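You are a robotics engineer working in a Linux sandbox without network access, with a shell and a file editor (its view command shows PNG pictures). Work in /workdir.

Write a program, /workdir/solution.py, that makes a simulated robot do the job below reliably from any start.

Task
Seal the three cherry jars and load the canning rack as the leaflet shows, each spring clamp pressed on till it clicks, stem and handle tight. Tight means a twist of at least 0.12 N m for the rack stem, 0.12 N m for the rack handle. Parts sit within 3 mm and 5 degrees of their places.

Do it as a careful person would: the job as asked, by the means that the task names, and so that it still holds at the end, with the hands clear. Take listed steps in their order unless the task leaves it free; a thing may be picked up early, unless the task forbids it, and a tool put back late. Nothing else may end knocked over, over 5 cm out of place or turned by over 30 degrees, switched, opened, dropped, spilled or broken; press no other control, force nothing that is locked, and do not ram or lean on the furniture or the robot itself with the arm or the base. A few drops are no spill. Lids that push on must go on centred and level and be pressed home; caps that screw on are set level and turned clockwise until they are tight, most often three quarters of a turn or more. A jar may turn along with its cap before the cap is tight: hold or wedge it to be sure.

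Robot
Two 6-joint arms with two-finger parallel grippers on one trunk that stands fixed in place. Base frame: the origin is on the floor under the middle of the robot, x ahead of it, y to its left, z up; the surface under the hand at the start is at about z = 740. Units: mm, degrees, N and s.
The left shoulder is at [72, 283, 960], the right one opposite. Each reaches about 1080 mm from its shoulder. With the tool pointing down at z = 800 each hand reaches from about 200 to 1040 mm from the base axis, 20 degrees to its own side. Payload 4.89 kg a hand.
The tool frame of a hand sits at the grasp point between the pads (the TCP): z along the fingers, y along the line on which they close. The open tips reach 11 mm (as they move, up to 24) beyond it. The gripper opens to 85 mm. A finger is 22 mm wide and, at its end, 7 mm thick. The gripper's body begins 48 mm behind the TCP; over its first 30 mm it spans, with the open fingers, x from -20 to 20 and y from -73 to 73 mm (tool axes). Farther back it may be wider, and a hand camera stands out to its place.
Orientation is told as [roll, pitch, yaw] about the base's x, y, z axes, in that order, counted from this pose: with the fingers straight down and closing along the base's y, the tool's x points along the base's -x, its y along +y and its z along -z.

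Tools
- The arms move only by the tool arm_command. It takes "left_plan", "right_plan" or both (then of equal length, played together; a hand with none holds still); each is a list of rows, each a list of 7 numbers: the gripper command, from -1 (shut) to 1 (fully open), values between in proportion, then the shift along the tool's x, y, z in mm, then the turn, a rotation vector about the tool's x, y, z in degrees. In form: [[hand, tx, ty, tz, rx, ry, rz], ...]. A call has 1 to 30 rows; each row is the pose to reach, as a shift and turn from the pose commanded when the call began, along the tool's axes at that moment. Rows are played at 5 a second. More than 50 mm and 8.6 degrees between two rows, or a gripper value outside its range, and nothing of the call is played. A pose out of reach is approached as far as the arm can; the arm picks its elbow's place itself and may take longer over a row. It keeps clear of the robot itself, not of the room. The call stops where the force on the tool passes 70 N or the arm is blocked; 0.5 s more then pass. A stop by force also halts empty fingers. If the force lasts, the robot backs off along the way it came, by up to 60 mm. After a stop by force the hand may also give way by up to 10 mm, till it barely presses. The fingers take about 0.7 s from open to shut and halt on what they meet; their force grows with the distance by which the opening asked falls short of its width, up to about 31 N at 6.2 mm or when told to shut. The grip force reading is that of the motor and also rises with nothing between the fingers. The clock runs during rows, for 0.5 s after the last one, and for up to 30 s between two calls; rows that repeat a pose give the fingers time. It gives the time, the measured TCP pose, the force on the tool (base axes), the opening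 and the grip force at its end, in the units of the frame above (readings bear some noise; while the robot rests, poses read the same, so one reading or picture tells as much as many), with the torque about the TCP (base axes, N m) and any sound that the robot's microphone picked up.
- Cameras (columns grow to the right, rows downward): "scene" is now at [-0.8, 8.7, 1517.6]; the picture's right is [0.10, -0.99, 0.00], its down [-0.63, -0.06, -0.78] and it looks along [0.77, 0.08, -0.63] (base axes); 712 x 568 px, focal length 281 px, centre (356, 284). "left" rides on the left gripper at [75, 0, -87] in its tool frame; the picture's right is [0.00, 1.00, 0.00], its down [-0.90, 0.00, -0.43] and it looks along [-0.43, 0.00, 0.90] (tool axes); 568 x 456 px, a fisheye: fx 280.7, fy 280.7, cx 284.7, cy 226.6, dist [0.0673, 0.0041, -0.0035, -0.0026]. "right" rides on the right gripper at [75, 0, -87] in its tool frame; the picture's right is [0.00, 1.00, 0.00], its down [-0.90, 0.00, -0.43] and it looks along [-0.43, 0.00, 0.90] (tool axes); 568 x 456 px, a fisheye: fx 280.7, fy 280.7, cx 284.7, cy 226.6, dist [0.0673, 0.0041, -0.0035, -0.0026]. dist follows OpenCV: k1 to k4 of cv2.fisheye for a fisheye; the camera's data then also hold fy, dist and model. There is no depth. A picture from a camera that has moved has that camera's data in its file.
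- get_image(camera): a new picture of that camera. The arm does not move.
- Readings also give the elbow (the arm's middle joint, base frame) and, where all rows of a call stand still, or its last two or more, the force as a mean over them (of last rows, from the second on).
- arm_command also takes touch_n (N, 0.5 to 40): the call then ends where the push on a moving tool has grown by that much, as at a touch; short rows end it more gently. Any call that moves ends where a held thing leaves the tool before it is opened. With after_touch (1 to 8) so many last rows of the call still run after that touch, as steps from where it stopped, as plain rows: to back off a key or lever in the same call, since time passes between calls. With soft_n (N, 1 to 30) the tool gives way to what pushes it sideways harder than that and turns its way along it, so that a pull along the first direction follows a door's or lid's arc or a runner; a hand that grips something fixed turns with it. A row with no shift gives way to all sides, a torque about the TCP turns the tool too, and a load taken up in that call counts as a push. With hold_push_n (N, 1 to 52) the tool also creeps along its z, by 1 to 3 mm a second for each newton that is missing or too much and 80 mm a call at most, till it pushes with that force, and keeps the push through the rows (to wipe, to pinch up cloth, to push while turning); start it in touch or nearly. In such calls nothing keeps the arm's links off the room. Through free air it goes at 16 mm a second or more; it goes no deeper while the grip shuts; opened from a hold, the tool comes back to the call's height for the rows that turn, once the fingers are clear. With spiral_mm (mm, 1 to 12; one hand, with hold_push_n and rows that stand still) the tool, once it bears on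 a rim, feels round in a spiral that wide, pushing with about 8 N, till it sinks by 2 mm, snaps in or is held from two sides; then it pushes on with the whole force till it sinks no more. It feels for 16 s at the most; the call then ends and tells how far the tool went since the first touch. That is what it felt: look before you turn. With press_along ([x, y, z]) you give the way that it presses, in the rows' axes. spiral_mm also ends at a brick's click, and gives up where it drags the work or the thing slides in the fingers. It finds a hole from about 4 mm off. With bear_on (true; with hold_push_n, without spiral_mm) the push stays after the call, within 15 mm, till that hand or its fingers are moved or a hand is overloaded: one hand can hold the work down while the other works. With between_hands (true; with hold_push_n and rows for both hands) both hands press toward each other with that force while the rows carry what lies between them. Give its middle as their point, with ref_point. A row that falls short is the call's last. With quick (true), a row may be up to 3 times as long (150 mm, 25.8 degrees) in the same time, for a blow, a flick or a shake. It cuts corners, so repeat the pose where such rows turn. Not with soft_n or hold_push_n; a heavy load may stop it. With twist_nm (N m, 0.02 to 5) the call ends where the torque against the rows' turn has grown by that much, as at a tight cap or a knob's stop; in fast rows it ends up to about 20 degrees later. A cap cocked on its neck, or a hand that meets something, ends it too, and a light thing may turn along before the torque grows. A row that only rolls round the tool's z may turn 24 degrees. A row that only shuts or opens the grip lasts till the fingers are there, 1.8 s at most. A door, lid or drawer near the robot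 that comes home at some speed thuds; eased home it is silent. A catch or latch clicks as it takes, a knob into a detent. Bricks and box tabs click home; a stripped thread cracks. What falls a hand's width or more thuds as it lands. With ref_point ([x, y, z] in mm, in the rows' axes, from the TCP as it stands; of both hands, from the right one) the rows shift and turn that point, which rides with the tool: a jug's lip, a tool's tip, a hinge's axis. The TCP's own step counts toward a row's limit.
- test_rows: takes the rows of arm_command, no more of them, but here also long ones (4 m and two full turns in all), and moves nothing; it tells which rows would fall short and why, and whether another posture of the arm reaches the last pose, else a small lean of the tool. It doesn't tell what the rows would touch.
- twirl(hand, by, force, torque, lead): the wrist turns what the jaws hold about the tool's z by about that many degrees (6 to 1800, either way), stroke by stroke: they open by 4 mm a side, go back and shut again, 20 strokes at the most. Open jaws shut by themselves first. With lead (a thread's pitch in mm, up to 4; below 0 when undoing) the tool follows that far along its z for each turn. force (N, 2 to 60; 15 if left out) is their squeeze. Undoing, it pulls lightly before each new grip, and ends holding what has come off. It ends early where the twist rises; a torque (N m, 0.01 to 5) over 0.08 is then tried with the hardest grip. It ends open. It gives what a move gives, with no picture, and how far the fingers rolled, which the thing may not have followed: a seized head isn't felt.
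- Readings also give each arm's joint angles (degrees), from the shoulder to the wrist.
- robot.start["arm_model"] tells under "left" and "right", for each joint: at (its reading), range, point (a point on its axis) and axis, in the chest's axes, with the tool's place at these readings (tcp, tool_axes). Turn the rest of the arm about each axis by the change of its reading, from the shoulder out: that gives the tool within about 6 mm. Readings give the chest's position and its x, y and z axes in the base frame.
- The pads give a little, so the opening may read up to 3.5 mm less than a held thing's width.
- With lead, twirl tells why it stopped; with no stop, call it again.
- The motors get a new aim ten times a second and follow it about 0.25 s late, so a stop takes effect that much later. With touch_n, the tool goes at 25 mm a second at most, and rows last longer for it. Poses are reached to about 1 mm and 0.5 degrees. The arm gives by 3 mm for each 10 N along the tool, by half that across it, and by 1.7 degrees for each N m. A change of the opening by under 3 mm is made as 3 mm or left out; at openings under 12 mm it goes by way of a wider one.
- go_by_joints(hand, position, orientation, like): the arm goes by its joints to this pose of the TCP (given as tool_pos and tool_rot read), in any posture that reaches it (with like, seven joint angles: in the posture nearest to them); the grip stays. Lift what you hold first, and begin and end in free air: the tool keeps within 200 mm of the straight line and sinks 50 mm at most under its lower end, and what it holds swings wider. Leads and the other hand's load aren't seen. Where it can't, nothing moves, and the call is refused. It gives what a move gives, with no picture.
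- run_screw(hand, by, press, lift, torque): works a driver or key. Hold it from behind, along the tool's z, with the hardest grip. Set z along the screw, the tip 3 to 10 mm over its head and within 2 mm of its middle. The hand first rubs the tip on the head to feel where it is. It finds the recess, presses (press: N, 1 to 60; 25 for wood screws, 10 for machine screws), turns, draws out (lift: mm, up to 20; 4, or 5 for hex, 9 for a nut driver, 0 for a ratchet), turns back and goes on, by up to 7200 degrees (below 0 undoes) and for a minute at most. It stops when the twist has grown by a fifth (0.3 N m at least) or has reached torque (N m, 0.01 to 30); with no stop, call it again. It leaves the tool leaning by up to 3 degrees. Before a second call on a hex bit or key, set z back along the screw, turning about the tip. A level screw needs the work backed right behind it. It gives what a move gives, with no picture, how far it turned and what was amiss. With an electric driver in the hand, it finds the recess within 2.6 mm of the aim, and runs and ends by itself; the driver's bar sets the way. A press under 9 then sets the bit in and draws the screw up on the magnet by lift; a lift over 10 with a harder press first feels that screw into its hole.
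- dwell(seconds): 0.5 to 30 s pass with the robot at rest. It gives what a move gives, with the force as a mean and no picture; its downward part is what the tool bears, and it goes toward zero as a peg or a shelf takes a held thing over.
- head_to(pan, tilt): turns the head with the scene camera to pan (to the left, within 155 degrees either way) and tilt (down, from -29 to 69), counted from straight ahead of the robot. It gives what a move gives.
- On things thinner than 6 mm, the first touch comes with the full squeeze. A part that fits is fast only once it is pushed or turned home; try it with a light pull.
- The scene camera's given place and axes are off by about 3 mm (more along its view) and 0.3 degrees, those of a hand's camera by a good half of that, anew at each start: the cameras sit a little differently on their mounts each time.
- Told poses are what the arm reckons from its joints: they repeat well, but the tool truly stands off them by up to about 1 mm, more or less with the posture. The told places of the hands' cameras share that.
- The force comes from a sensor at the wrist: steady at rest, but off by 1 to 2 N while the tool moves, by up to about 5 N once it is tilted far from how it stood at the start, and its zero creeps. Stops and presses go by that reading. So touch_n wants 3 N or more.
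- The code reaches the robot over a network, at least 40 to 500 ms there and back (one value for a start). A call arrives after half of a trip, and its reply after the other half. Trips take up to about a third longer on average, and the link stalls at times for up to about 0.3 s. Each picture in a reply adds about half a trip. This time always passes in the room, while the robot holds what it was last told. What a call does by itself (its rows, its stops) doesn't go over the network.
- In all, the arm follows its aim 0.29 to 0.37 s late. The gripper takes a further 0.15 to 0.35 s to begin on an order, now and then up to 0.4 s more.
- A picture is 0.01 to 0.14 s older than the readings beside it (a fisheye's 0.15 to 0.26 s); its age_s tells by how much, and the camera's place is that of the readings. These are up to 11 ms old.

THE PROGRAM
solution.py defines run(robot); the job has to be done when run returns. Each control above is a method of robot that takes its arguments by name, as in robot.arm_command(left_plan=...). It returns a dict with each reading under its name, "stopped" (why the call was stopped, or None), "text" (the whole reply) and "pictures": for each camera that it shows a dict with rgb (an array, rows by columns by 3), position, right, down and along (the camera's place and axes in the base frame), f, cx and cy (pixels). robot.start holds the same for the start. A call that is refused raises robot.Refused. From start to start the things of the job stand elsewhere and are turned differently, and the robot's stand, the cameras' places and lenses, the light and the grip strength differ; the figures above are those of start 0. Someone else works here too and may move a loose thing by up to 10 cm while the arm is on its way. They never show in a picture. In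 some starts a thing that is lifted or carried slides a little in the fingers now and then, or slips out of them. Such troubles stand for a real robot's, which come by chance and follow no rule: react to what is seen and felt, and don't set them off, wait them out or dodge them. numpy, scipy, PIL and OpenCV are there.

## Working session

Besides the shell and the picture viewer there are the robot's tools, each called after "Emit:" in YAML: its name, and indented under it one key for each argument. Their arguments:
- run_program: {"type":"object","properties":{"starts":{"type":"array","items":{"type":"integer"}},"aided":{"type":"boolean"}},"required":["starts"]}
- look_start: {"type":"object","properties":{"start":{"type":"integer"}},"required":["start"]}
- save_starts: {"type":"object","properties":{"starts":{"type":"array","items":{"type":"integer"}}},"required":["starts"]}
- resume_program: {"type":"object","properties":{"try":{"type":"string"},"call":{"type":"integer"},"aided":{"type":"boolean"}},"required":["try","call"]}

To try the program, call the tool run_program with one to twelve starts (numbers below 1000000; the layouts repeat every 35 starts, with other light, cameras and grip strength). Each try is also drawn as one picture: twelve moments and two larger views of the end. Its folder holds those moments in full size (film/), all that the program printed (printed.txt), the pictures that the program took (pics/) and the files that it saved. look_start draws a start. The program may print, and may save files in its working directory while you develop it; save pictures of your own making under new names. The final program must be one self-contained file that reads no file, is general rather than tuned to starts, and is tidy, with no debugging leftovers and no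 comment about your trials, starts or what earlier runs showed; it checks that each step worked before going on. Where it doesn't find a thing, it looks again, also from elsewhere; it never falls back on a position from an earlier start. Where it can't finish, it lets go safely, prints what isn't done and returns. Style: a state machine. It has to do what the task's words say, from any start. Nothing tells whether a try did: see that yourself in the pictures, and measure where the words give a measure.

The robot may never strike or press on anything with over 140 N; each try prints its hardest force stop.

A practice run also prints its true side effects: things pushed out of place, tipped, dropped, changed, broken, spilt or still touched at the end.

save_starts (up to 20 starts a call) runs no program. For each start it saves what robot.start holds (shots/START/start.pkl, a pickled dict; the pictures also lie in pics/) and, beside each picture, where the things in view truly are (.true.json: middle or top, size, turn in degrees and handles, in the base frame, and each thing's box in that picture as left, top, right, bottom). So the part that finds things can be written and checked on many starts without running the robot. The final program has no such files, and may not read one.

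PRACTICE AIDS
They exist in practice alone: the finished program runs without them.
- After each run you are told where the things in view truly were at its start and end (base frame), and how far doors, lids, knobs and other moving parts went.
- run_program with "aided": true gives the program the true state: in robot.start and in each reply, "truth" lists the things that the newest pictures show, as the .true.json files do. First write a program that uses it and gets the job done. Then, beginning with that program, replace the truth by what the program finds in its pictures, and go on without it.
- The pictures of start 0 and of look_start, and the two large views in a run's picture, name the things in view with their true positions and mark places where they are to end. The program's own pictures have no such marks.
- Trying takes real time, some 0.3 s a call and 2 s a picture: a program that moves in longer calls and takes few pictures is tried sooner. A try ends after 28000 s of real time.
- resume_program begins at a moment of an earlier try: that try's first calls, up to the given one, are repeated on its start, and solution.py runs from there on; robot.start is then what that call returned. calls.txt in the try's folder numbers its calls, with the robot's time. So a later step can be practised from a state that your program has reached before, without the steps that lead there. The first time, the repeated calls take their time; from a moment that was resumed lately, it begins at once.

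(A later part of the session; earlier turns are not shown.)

View /workdir/runs/033_start158/film.png

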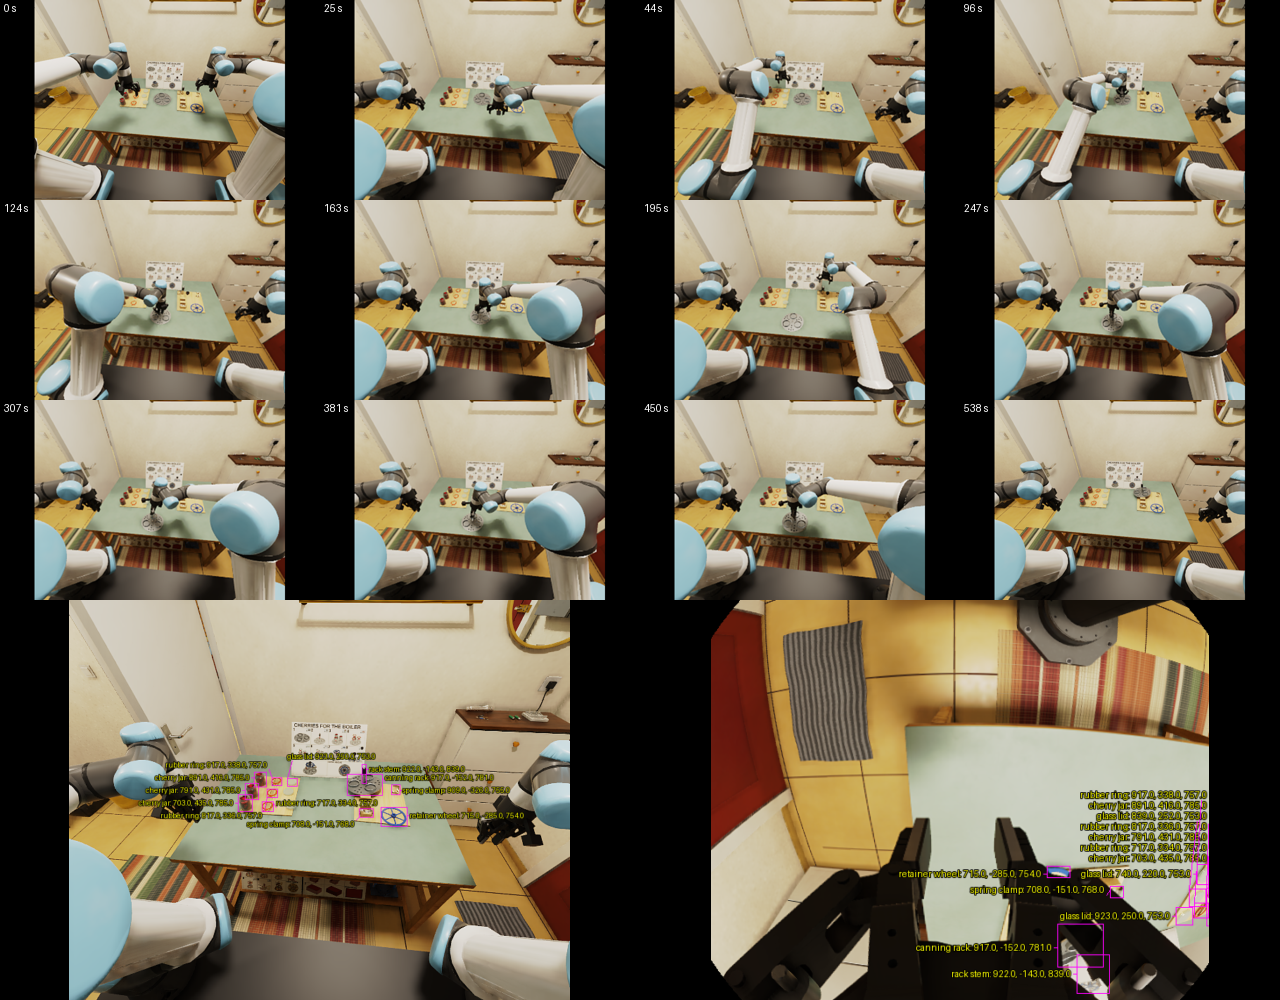

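```bash
cd /workdir; wc -l src/*.py; cat src/10_head.py src/20_arm.py
```

```text
    83 src/10_head.py
   142 src/20_arm.py
   121 src/30_camera.py
   239 src/40_fit.py
   121 src/45_parts.py
    88 src/50_rack.py
   310 src/55_find.py
   192 src/60_plan.py
   399 src/70_bench.py
   434 src/80_job.py
  2129 total
"""Seal three cherry jars and load the canning rack.

Lengths are in mm, angles in degrees, forces in N, all in the robot's base frame.
"""
import math
from collections import Counter
from dataclasses import dataclass, field
from enum import Enum
from functools import lru_cache
from itertools import product

import cv2
import numpy as np
from scipy.optimize import least_squares, linprog
from scipy.spatial.transform import Rotation

# --------------------------------------------------------------------------- geometry

X, Y, Z = np.eye(3)
FINGERS_DOWN = np.diag([-1.0, 1.0, -1.0])


def vec(*values):
    return np.array(values, float)


def unit(v):
    return v / (np.linalg.norm(v, axis=-1, keepdims=True) + 1e-12)


def heading(angle):
    """The level unit vector at this angle from the base's x."""
    return vec(math.cos(math.radians(angle)), math.sin(math.radians(angle)), 0)


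def bearing(v):
    return math.degrees(math.atan2(v[1], v[0]))


def wrap(angle, period=360):
    return (angle + period / 2) % period - period / 2


def at_height(p, z):
    return vec(p[0], p[1], z)


def apart(p, q):
    """The level distance between two points."""
    return math.hypot(p[0] - q[0], p[1] - q[1])


def turn(axis, angle):
    return Rotation.from_rotvec(np.asarray(axis, float) * angle, degrees=True).as_matrix()


def turn_vector(R):
    return Rotation.from_matrix(R).as_rotvec(degrees=True)


def angle_between(a, b):
    return math.degrees(math.acos(np.clip(unit(a) @ unit(b), -1, 1)))


def angle_apart(R, Q):
    """The angle of the rotation between two orientations."""
    return math.degrees(math.acos(np.clip((np.sum(R * Q) - 1) / 2, -1, 1)))


def swing(a, b):
    """The shortest rotation that takes direction a to direction b."""
    return turn(unit(np.cross(a, b)), angle_between(a, b))


def tool_axes(yaw, lean=0.0, toward=0.0):
    """Fingers down at this yaw, then leant so that they point toward that bearing."""
    return turn(heading(toward - 90), lean) @ turn(Z, yaw) @ FINGERS_DOWN


class Failed(Exception):
    """A step did not work out; the state machine decides what to try next."""


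# --------------------------------------------------------------------------- arms

CAMERA_ON_TOOL = vec(75, 0, -87)
ROLL_LIMIT = 172
OPEN = 85
STILL = np.zeros(3), np.zeros(3)


def tip_reach(opening):
    """How far the fingertips reach beyond the TCP."""
    return float(np.interp(opening, [0, 22, 40, 60, 75, 85], [24.3, 24, 22.3, 18.8, 14.6, 11]))


class Arm:
    """One arm: its kinematics, straight moves, gripper and camera."""

    def __init__(self, robot, side):
        self.robot, self.side = robot, side
        self.sign = 1 if side == 'left' else -1
        self.base = vec(60, 420 * self.sign, 960)
        self.lens = np.zeros(6)
        self.load = self.hold = None     # what the hand holds, in the tool's frame, and by which hold
        self.lost = None                 # where it last lost a part from its fingers or from sight
        self.width, self.clicks = OPEN, 0
        self.read(robot.start)

    def read(self, reply):
        def value(name):
            return np.array(reply[f'{self.side}_{name}'], float)
        self.p = value('tool_pos')
        self.R = Rotation.from_euler('xyz', value('tool_rot'), degrees=True).as_matrix() @ FINGERS_DOWN
        self.force, self.moment = value('contact_force'), value('moment')
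        self.opening = float(value('opening'))
        self.stopped = reply.get('stopped') or ''
        self.clicks += 'snap' in reply.get('text', '').partition('heard')[2]

    def wrist(self, p, along):
        """The first wrist joint's place, the arm's span to it, and the axis of the second."""
        centre = p - 242 * along - self.base
        azimuth = bearing(centre) + self.sign * math.degrees(math.asin(min(1, 134 / math.hypot(*centre[:2]))))
        axis = unit(np.cross(along, heading(azimuth + 90)))
        joint = centre - 100 * axis
        return joint + self.base, math.hypot(joint @ heading(azimuth), joint[2]), axis

    def roll(self, p, R):
        axis = self.wrist(p, R[:, 2])[2]
        return math.degrees(math.atan2(axis @ R[:, 1], -axis @ R[:, 0]))

    def with_roll(self, p, along, roll):
        axis = self.wrist(p, along)[2]
        return np.column_stack([-axis, np.cross(axis, along), along]) @ turn(Z, roll)

    def reaches(self, p, R, spare=0.0):
        joint, span, _ = self.wrist(p, R[:, 2])
        return (260 < span < 808 - spare and joint[2] > TABLE + 100
                and abs(self.roll(p, R)) < ROLL_LIMIT - spare / 4)

    def within_reach(self, p, R):
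        """A point, drawn toward the arm's base as far as it takes for the tool to reach it."""
        inward = unit(at_height(self.base - p, 0))
        return next((q for q in p + np.outer(range(0, 150, 5), inward) if self.reaches(q, R)), p)

    def play(self, poses, **options):
        """Plays rows given as (shift, turn vector) in the tool's axes."""
        grip = float(np.clip(self.width / 42.5 - 1, -1, 1))
        rows = [[grip, *map(float, shift), *map(float, spin)] for shift, spin in poses]
        self.read(self.robot.arm_command(**{f'{self.side}_plan': rows}, **options))
        if self.load and 'left the tool' in self.stopped:
            name, self.lost, self.load = self.load.kind.name, self.held.middle, None
            raise Failed(f'the {name} slipped out of the fingers')

    def line(self, start, end, step):
        """Poses along the straight line between two poses, on which the wrist rolls within its range."""
        rolls = self.roll(*start), self.roll(*end)
        tilt = turn_vector(swing(start[1][:, 2], end[1][:, 2]))
        count = max(1, math.ceil(np.linalg.norm(end[0] - start[0]) / step))
        while True:
            poses = [start]
            for t in np.arange(1, count + 1) / count:
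                q = start[0] + t * (end[0] - start[0])
                poses.append((q, self.with_roll(q, turn(tilt, t) @ start[1][:, 2], np.interp(t, [0, 1], rolls))))
            widest = max(angle_apart(a[1], b[1]) for a, b in zip(poses, poses[1:]))
            if widest < 8.3:
                return poses[1:]
            count = math.ceil(count * widest / 8.2)

    def glide(self, p, R=None, step=45, rest=0, **options):
        """Goes straight to a pose. Returns False if a stop ended the move."""
        R = self.R if R is None else R
        for _ in range(8):
            poses = self.line((self.p, self.R), (p, R), step)
            last = len(poses) <= 20
            poses = poses[:20] + [poses[-1]] * (rest if last else 0)
            self.play([(self.R.T @ (q - self.p), turn_vector(self.R.T @ Q)) for q, Q in poses], **options)
            if self.stopped:
                return False
            if np.linalg.norm(poses[-1][0] - self.p) > 25:
                break
            if last:
                return True
        raise Failed(f'the {self.side} arm does not reach {np.round(p)}')

    def move(self, p, R=None, **options):
        """Goes straight to a pose through free air. An arm near full stretch may lag and need a second go."""
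        R = self.R if R is None else R
        if not (self.glide(p, R, **options) or self.lags(p, R) and self.glide(p, R, **options)):
            raise Failed(f'the {self.side} arm was stopped: {self.stopped}')

    def lags(self, p, R):
        near = np.linalg.norm(p - self.p) < 10 and angle_apart(self.R, R) < 15
        return 'blocked' in self.stopped and near and np.linalg.norm(self.force) < 12

    def line_up(self, p, R, tolerance=0.35):
        """Nudges the tool until it stands right over a point, as the joints stick a little."""
        for _ in range(10):
            if apart(self.p, p) < tolerance and angle_apart(self.R, R) < 0.7:
                break
            self.move(self.p + 0.7 * (p - self.p), R if angle_apart(self.R, R) > 0.5 else None)

    def feel_down(self, p, R, step=2.0, force=4.0):
        """Goes down to a pose, and tells whether a touch ended that."""
        return not self.glide(p, R, step, touch_n=force)

    def press(self, force):
        """Presses down, drawing back a little because the arm stretches under the load."""
        back = -0.08 * force * unit(at_height(self.p - self.base, 0)) @ self.R
        self.play([(share * back, np.zeros(3)) for share in np.minimum(np.arange(1, 13) / 5, 1)], hold_push_n=force)

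    def jaws(self, width):
        self.width = width
        if width > 0:
            self.load = None
        self.play([STILL] * 2)

    def picture(self):
        return Picture(self.robot.get_image(camera=self.side)['pictures'][self.side], self)

    @property
    def held(self):
        return self.load.carried_by(self.p, self.R)
```

```bash
cd /workdir; cat src/80_job.py
```

```text
# --------------------------------------------------------------------------- the job

class State(Enum):
    SURVEY = 'finding the things on the table'
    RACK = 'setting the rack within reach'
    CAMERAS = 'checking the cameras'
    STEM = 'setting the stem on the rack'
    STEM_TIGHT = 'screwing the stem tight'
    JARS = 'seating the jars'
    RINGS = 'laying the rings on'
    LIDS = 'putting the lids on'
    CLAMP = 'setting the clamps on'
    CLICK = 'pressing the clamps home'
    WHEEL = 'putting the wheel on'
    HANDLE = 'setting the handle on'
    HANDLE_TIGHT = 'screwing the handle tight'
    CHECK = 'checking the loaded rack'
    DONE = 'done'
    REVIEW = 'looking the rack over after a mishap'


@dataclass
class Fitting:
    """How a part goes into its place."""
    height: float       # of its foot over the rack's plate as it is let go
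    rim: float          # how much higher it stops when it misses
    yaws: range         # how it may be turned on the rack
    peg: bool = False   # whether it must be felt to go onto a thread, rather than finding its own way
    lean: float = 21    # how far the hand may lean


FITTINGS = {STEM: Fitting(10.5, 6.5, range(0, 360, 20), peg=True, lean=56),
            JAR: Fitting(0, 11.5, range(0, 360, 15)),
            RING: Fitting(66, 7.5, range(1)),
            LID: Fitting(68, 6, range(0, 360, 15)),
            CLAMP: Fitting(57, 21, range(90, 360, 180)),
            WHEEL: Fitting(91.5, 21.5, range(30, 360, 60), peg=True),
            HANDLE: Fitting(108, 5, range(0, 360, 20), peg=True, lean=1)}
SCREWED_HEIGHTS = {STEM: 5, HANDLE: 103.5}
# Where a part that meets a rim is tried next: along the pads, and across them.
FEELING_ROUND = 1.15 * np.array([(0, 0), (1, 0), (-1, 0), (0, 1), (0, -1), (2, 0), (-2, 0), (1, 1), (-1, -1), (1, -1),
                                 (-1, 1), (3, 0), (-3, 0), (0, 2), (0, -2), (2, 1), (-2, -1), (2, -1), (-2, 1)])
LOADING = {State.JARS: (JAR, 3), State.RINGS: (RING, 3), State.LIDS: (LID, 3), State.CLAMP: (CLAMP, 3),
           State.WHEEL: (WHEEL, 1), State.HANDLE: (HANDLE, 1)}
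COVERS = {RING: LID, LID: CLAMP, WHEEL: HANDLE}     # parts that lie loose until another holds them down
YAW_LIMITS = {RING: 4, CLAMP: 4, WHEEL: 3}
TIGHT = 0.24, 0.22, 0.2, 0.18   # N m: the twist sought in each go; less each time, as the rack or the fingers may slip
TRIES = 6       # for each single step


class Job:
    """The state machine: each state does one step, checks it, and names the state that follows."""

    def __init__(self, robot):
        self.robot, self.bench = robot, Bench(robot)
        self.state, self.failures = State.SURVEY, Counter()
        self.clamps_home = self.clicks_before = 0
        self.steps = {State.SURVEY: self.survey, State.RACK: self.bring_rack, State.CAMERAS: self.check_cameras,
                      State.STEM: self.set_stem, State.STEM_TIGHT: self.screw_stem, State.JARS: self.seat_jar,
                      State.RINGS: self.lay_ring, State.LIDS: self.put_lid, State.CLAMP: self.set_clamp,
                      State.CLICK: self.press_clamp, State.WHEEL: self.put_wheel, State.HANDLE: self.set_handle,
                      State.HANDLE_TIGHT: self.screw_handle, State.CHECK: self.check, State.REVIEW: self.review}

    def run(self):
        while self.state is not State.DONE and self.failures[self.step] < TRIES:
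            step = self.step
            if not self.attempt(self.advance):
                self.failures[step] += 1
                self.recover()
        if self.state is not State.DONE:
            states = list(State)
            first = self.next_load() if self.state is State.REVIEW else self.state
            print('Not done:', ', '.join(state.value for state in states[states.index(first):states.index(State.DONE)]))
        for arm in self.bench.arms:
            self.attempt(self.bench.park, arm)

    @property
    def step(self):
        return self.state, len(self.bench.mounted)

    def advance(self):
        self.state = self.steps[self.state]()

    def attempt(self, action, *arguments):
        try:
            action(*arguments)
        except (Failed, self.robot.Refused) as trouble:
            print(f'While {self.state.value}: {trouble}.')
            return False
        return True

    def recover(self):
        """Puts down whatever the working hand holds, lifts the hand clear, and has the rack looked over."""
        arm = self.bench.active
        if arm and not (arm.load and arm.load.kind is not RACK and self.attempt(self.put_back, arm)):
            self.attempt(self.let_go, arm)
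        if self.state in LOADING:
            self.state = State.REVIEW if self.uncovered() else self.next_load()

    def put_back(self, arm):
        arm.move(arm.p + 30 * Z, step=10)
        ups = [Z, -Z] + sideways(arm.load)
        self.bench.put_aside(arm, min(ups, key=lambda up: angle_between(arm.load.R @ up, -Z) - 15 * up[2]))

    def let_go(self, arm):
        """Lowers the load onto whatever is under it, opens the fingers if they hold anything, and goes up."""
        if arm.load:
            arm.lost = arm.held.middle
            arm.feel_down(arm.p + (TABLE - 5 - arm.held.place(arm.load.kind.skin)[:, 2].min()) * Z, arm.R, 4, 5)
        if arm.width == 0 and arm.opening > 1:
            arm.jaws(min(OPEN, max(arm.opening + 10, 13)))
        arm.load = None
        arm.move(arm.within_reach(arm.p + 50 * Z, arm.R), step=12)

    def next_load(self):
        """The state that follows from what is on the rack."""
        counts = Counter(part.kind for part in self.bench.mounted)
        if counts[CLAMP] > self.clamps_home:
            return State.CLICK
        return next((state for state, (kind, count) in LOADING.items() if counts[kind] < count), State.HANDLE_TIGHT)

    def uncovered(self):
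        """The parts on the rack that nothing holds down yet."""
        bench = self.bench
        return [part for kind, cover in COVERS.items() for part in bench.on_rack(kind)
                if all(apart(part.p, other.p) > 25 for other in bench.on_rack(cover))]

    # ---- states

    def survey(self):
        bench = self.bench
        sides = [bench.sweep(arm) for arm in (bench.right, bench.left)]
        pictures = sides[0] + sides[1]
        boards = spot_boards(pictures)
        rack = spot_rack(pictures, (450, -250), (1050, 350))
        if not boards or not rack:
            raise Failed('the boards or the rack are not to be seen')
        bench.boards, bench.rack, bench.loose = boards, rack, []
        for side in sides:
            bench.take_stock(side)
        return State.RACK

    def bring_rack(self):
        """Sets the rack where both hands can stand upright over it, with one seat straight ahead."""
        bench = self.bench
        arm = min(bench.arms, key=lambda arm: apart(arm.base, bench.rack.p))
        bench.locate_rack(arm)
        middle = (bench.boards[0].p + bench.boards[1].p) / 2
        place = bench.free_place([middle + vec(-x, y, 0) for x in (220, 255, 290) for y in (0, -30, 30, -60, 60)], 150)
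        goals = [posed(RACK, at_height(place, PLATE_TOP), yaw) for yaw in (0, 120, 240)]
        if apart(bench.rack.p, place) < 25 and abs(wrap(bench.rack.yaw, 120)) < 8:
            return State.CAMERAS
        relief = bench.relief(without=bench.rack)
        usable = (grip for grip in grips(arm, bench.rack, relief) if best_goal(arm, grip.load, grip.hold, goals, relief))
        grip = next(usable, None)
        if grip is None:
            raise Failed('there is no room to take the rack')
        bench.hover(arm, grip)
        before = bench.rack
        if not bench.follow_rack([arm.picture()]):
            raise Failed('the rack is no longer where it was')
        grip.p += bench.rack.p - before.p
        bench.grasp(arm, grip)
        bench.rack = bench.touch_down(arm, goals)
        bench.release(arm)
        return State.RACK

    def check_cameras(self):
        for arm in self.bench.arms:
            self.bench.calibrate(arm)
        return State.STEM

    def set_stem(self):
        if not self.bench.on_rack(STEM):
            self.mount(self.bench.right, STEM)
        return State.STEM_TIGHT

    def screw_stem(self):
        return State.JARS if self.screw(self.bench.right, STEM, 60) else State.STEM

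    def seat_jar(self):
        self.mount(self.bench.left, JAR)
        return self.next_load()

    def lay_ring(self):
        self.mount(self.bench.left, RING)
        return self.next_load()

    def put_lid(self):
        self.mount(self.bench.left, LID)
        return self.next_load()

    def set_clamp(self):
        self.clicks_before = self.bench.right.clicks
        self.mount(self.bench.right, CLAMP)
        return State.CLICK

    def press_clamp(self):
        """Presses the newest clamp down with shut fingers until it clicks; one that will not is set on anew."""
        bench, arm = self.bench, self.bench.right
        if len(bench.on_rack(CLAMP)) == self.clamps_home:
            return State.CLAMP
        if arm.clicks == self.clicks_before:
            if self.failures[self.step]:
                self.confirm(arm, [], anew=self.failures[self.step] % 2 == 0)
            self.press(arm, bench.on_rack(CLAMP)[-1])
        self.clamps_home += 1
        return self.next_load()

    def put_wheel(self):
        self.mount(self.bench.right, WHEEL)
        return State.HANDLE

    def set_handle(self):
        self.mount(self.bench.right, HANDLE)
        return State.HANDLE_TIGHT

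    def screw_handle(self):
        return State.CHECK if self.screw(self.bench.right, HANDLE, 36) else State.HANDLE

    def check(self):
        bench = self.bench
        pictures = bench.locate_rack(bench.right)
        wheel, = bench.on_rack(WHEEL)
        offset = spoke_offset(wheel, pictures)
        print('All is done.' if abs(offset) <= 5 else f'Not done: the wheel has turned by {offset:.0f} degrees.')
        return State.DONE

    def review(self):
        """Finds what was lost, and sees that nothing was knocked out of its place; what was, is put on anew."""
        bench, arm = self.bench, self.bench.active
        kind, _ = LOADING.get(self.next_load(), (None, 0))
        if kind in STOCK[arm.side] and bench.missing(arm, kind):
            bench.search(arm, kind)
        pictures = bench.look_round(arm, bench.rack.p, 45, 3, 250)
        if not bench.follow_rack(pictures):
            pictures = bench.locate_rack(arm)
        for part in self.uncovered():
            hidden = any(apart(part.middle, thing.middle) < 35 for thing in bench.loose)
            if not hidden and not self.sits(arm, part, pictures):
                print(f'A {part.kind.name} has been knocked out of its place.')
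        return self.next_load()

    # ---- fitting parts

    def next_seat(self, kind):
        """The number of the first seat that has no part of a kind."""
        parts, seats = self.bench.on_rack(kind), self.bench.rack.place(SEATS)
        return next(k for k, seat in enumerate(seats) if all(apart(part.p, seat) > 25 for part in parts))

    def goals(self, kind):
        """The poses that the next part of a kind may have: on the stem, in a seat, or on that seat's jar."""
        bench, fitting = self.bench, FITTINGS[kind]
        seat = self.next_seat(kind)
        place = bench.rack.p if fitting.peg else bench.rack.place(SEATS[seat]) if kind is JAR else bench.on_rack(JAR)[seat].p
        outward = 120 * seat if kind is RING else 0
        return [Thing(kind, at_height(place, PLATE_TOP + fitting.height), bench.rack.R @ turn(Z, outward + yaw))
                for yaw in fitting.yaws]

    def mount(self, arm, kind):
        """Fetches a part, lowers it into its place, lets go, and sees that it sits there."""
        bench = self.bench
        if bench.missing(arm, kind):
            bench.search(arm, kind)
        pictures = bench.locate_rack(arm)
        bench.fetch(arm, kind, self.goals(kind), FITTINGS[kind].lean, self.failures[self.step])
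        for tries in (5, len(FEELING_ROUND), len(FEELING_ROUND))[:3 if kind is STEM else 2]:
            goal = self.aim(arm, kind, pictures)
            if self.insert(arm, goal, tries):
                bench.release(arm)
                bench.note_mounted(goal)
                self.confirm(arm, [arm.picture()])
                return
            arm.move(arm.p + 35 * Z, step=12)
            pictures = []
            if kind is STEM:
                bench.measure_stem(arm)
        if kind is LID:     # it looks the same either way up, but stands too high when it is upside down
            arm.load = arm.load.moved(0, turn(Y, 180))
        raise Failed(f'the {kind.name} does not go into its place')

    def aim(self, arm, kind, pictures):
        """Brings the load over its place, and returns that place as seen from there and in earlier pictures of the rack."""
        bench = self.bench
        for again in (not pictures, True):
            if again:
                pictures = bench.locate_rack(arm)
            goals = self.goals(kind)
            goal = best_goal(arm, arm.load, arm.hold, goals, bench.relief())
            if goal is None:
                raise Failed(f'there is no room to fit the {kind.name}')
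            p, R = tool_for(arm.load, goal)
            p = p + (FITTINGS[kind].rim + 18) * Z
            if again or bench.come_to_rack(arm, p, R):
                bench.travel(arm, p, R, rest=2)
                pictures = pictures + [arm.picture()]
                if shows_rack(pictures[-1], bench.rack) and bench.follow_rack(pictures):
                    break
        if kind in (RING, LID, CLAMP):
            bench.note_mounted(fit(bench.on_rack(JAR)[self.next_seat(kind)], pictures, (1, 1, 0.05, 0.1, 0.1, 0.1), 4))
        return self.goals(kind)[goals.index(goal)]

    def insert(self, arm, goal, tries):
        """Lowers the load into its place, trying a little beside where it meets a rim. Tells whether it is in.

        A part that has slid in the fingers touches early everywhere, but still least early in its place.
        """
        fitting = FITTINGS[goal.kind]
        p, R = tool_for(arm.load, goal)
        places = p + FEELING_ROUND[:tries] @ np.array([np.cross(R[:, 1], Z), R[:, 1]])
        arm.move(at_height(p, arm.p[2]), R)
        if arm.feel_down(p + (fitting.rim + 11) * Z, R, 5, 5):
            return False
        gaps = []
        for place in places:
            gaps.append(self.probe(arm, place, R, fitting.rim))
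            if gaps[-1] is None or gaps[-1] < fitting.rim / 2:
                return gaps[-1] is not None
            if np.ptp(gaps) > 0.6 * fitting.rim:
                break
        if (fitting.peg or goal.kind is LID) and np.ptp(gaps) <= 0.6 * fitting.rim:
            return False
        gap = gaps[-1] if gaps[-1] < min(gaps) + 1 else self.probe(arm, places[np.argmin(gaps)], R, fitting.rim)
        return gap is not None and gap < min(gaps) + 2

    def probe(self, arm, p, R, rim):
        """Lowers the tool onto a pose from clear above the rim. Returns how early it touched, or None if it did not."""
        if arm.p[2] < p[2] + rim + 8:
            arm.move(at_height(arm.p, min(arm.p[2] + rim + 3, p[2] + rim + 11)), step=10)
        arm.line_up(at_height(p, arm.p[2]), R)
        return arm.p[2] - p[2] if arm.feel_down(p - 5 * Z, R) else None

    def confirm(self, arm, pictures, anew=False):
        """Sees that the newest part sits in its place."""
        bench = self.bench
        pictures = pictures + [bench.look(arm, bench.on_rack()[-1].middle)]
        if not bench.follow_rack(pictures):
            pictures = bench.locate_rack(arm)
        part = bench.on_rack()[-1]
        if not self.sits(arm, part, pictures, anew):
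            raise Failed(f'the {part.kind.name} does not sit right')

    def sits(self, arm, part, pictures, anew=False):
        """Whether pictures show a part in its place. One that is not, or is to be set anew, counts as loose again."""
        bench = self.bench
        spun = [part.moved(0, turn(Z, angle)) for angle in ((0, 20, 40) if part.kind is STEM else (0,))]
        seated = max((fit(guess, pictures, (1, 1, 1, 0.1, 0.1, 3), 4) for guess in spun), key=score_of)
        askew = [part.moved(4 * Z, turn(heading(angle), 12)) for angle in range(0, 360, 90)]
        if part.kind in (RING, WHEEL):
            askew += [part.moved(0, turn(Z, angle)) for angle in (-24, -12, 12, 24)]
        seen = max((fit(guess, pictures, (5, 5, 5, 10, 10, 10), 8) for guess in [part] + askew), key=score_of)
        turned = abs(wrap(seen.yaw - part.yaw, 60 if part.kind is WHEEL else 360)) > YAW_LIMITS.get(part.kind, 180)
        shifted_off = np.linalg.norm(seen.middle - part.middle) > 4 or seen.tilt > 7
        if max(seen.score, seated.score) < 0.85:
            arm.lost = part.middle
        elif anew or turned or shifted_off and seen.score > 1.15 * seated.score:
            bench.loose.append(seen)
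        else:
            if part.kind is CLAMP:
                bench.note_mounted(part.moved(0.5 * at_height(seated.p - part.p, 0)))
            elif part.kind is STEM:
                bench.note_mounted(Thing(STEM, part.p, seated.R))
            return True
        bench.note_unmounted(part)
        return False

    def press(self, arm, clamp):
        self.bench.set_jaws(arm, 0)
        R = min((tool_axes(clamp.yaw + angle) for angle in (0, 180)), key=lambda R: abs(arm.roll(clamp.p, R)))
        p = clamp.place(30.5 * Z) + tip_reach(0) * Z
        self.bench.travel(arm, p, R)
        arm.line_up(at_height(p, arm.p[2]), R, 0.6)
        if not arm.feel_down(p - 6 * Z, R):
            raise Failed('the fingers do not find the clamp')
        for force in (36, 51):
            if arm.clicks == self.clicks_before:
                arm.press(force)
        arm.move(arm.p + 40 * Z, step=10)
        if arm.clicks == self.clicks_before:
            raise Failed('the clamp does not click')

    def screw(self, arm, kind, period):
        """Turns a part clockwise, stroke by stroke, until it is tight. False if it is no longer in its place."""
        bench = self.bench
        if not bench.on_rack(kind):
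            return False
        if self.failures[self.step]:
            self.confirm(arm, [])
        part, = bench.on_rack(kind)
        hold = kind.holds[0]
        p = part.place(vec(*hold.point)) + (tip_reach(hold.width) - hold.depths[0]) * Z
        yaw, turned, twists = part.yaw, 0, iter(TIGHT)
        bench.set_jaws(arm, hold.opening)
        for stroke in range(16):
            start = min((tool_axes(yaw + angle) for angle in range(0, 360, period)),
                        key=lambda R: (arm.roll(p, R) + 166) % 360)
            if stroke == 0:
                bench.travel(arm, p, start)
                if arm.feel_down(p, start, 4, 5):
                    raise Failed(f'the fingers met something on their way to the {kind.name}')
            else:
                arm.move(p, start)
            arm.line_up(p, start, 0.5)
            arm.jaws(0)
            if abs(arm.opening - hold.width) > 4:
                raise Failed(f'the fingers did not close on the {kind.name}')
            on_corners = arm.opening > hold.width + 1.2
            if on_corners and (kind is STEM or stroke < 3):
                yaw += 0.35 * period
            else:
                roll = arm.roll(arm.p, arm.R)
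                arm.play([(np.zeros(3), angle * Z) for angle in np.linspace(0, 160 - roll, 23)[1:]],
                         hold_push_n=12, twist_nm=0.15)
                turned += arm.roll(arm.p, arm.R) - roll
                if ('torque' in arm.stopped or turned > 1700) and self.tighten(arm, next(twists, TIGHT[-1]), p[2] - 20):
                    arm.hold = hold
                    bench.release(arm)
                    bench.note_mounted(Thing(kind, at_height(part.p, PLATE_TOP + SCREWED_HEIGHTS[kind]), part.R))
                    return True
                yaw = bearing(-arm.R[:, 0])
            arm.jaws(hold.opening)
        raise Failed(f'the {kind.name} does not get tight')

    def tighten(self, arm, twist, lowest):
        """Turns slowly on, pressing the rack down, until a twist is reached or the fingers slide too low. Tells which."""
        for _ in range(12):
            arm.play([STILL] * 2 + [(np.zeros(3), 0.8 * Z)] * 3, hold_push_n=30)
            if arm.moment[2] > twist or arm.p[2] < lowest:
                break
        return arm.moment[2] > twist


def run(robot):
    Job(robot).run()
```

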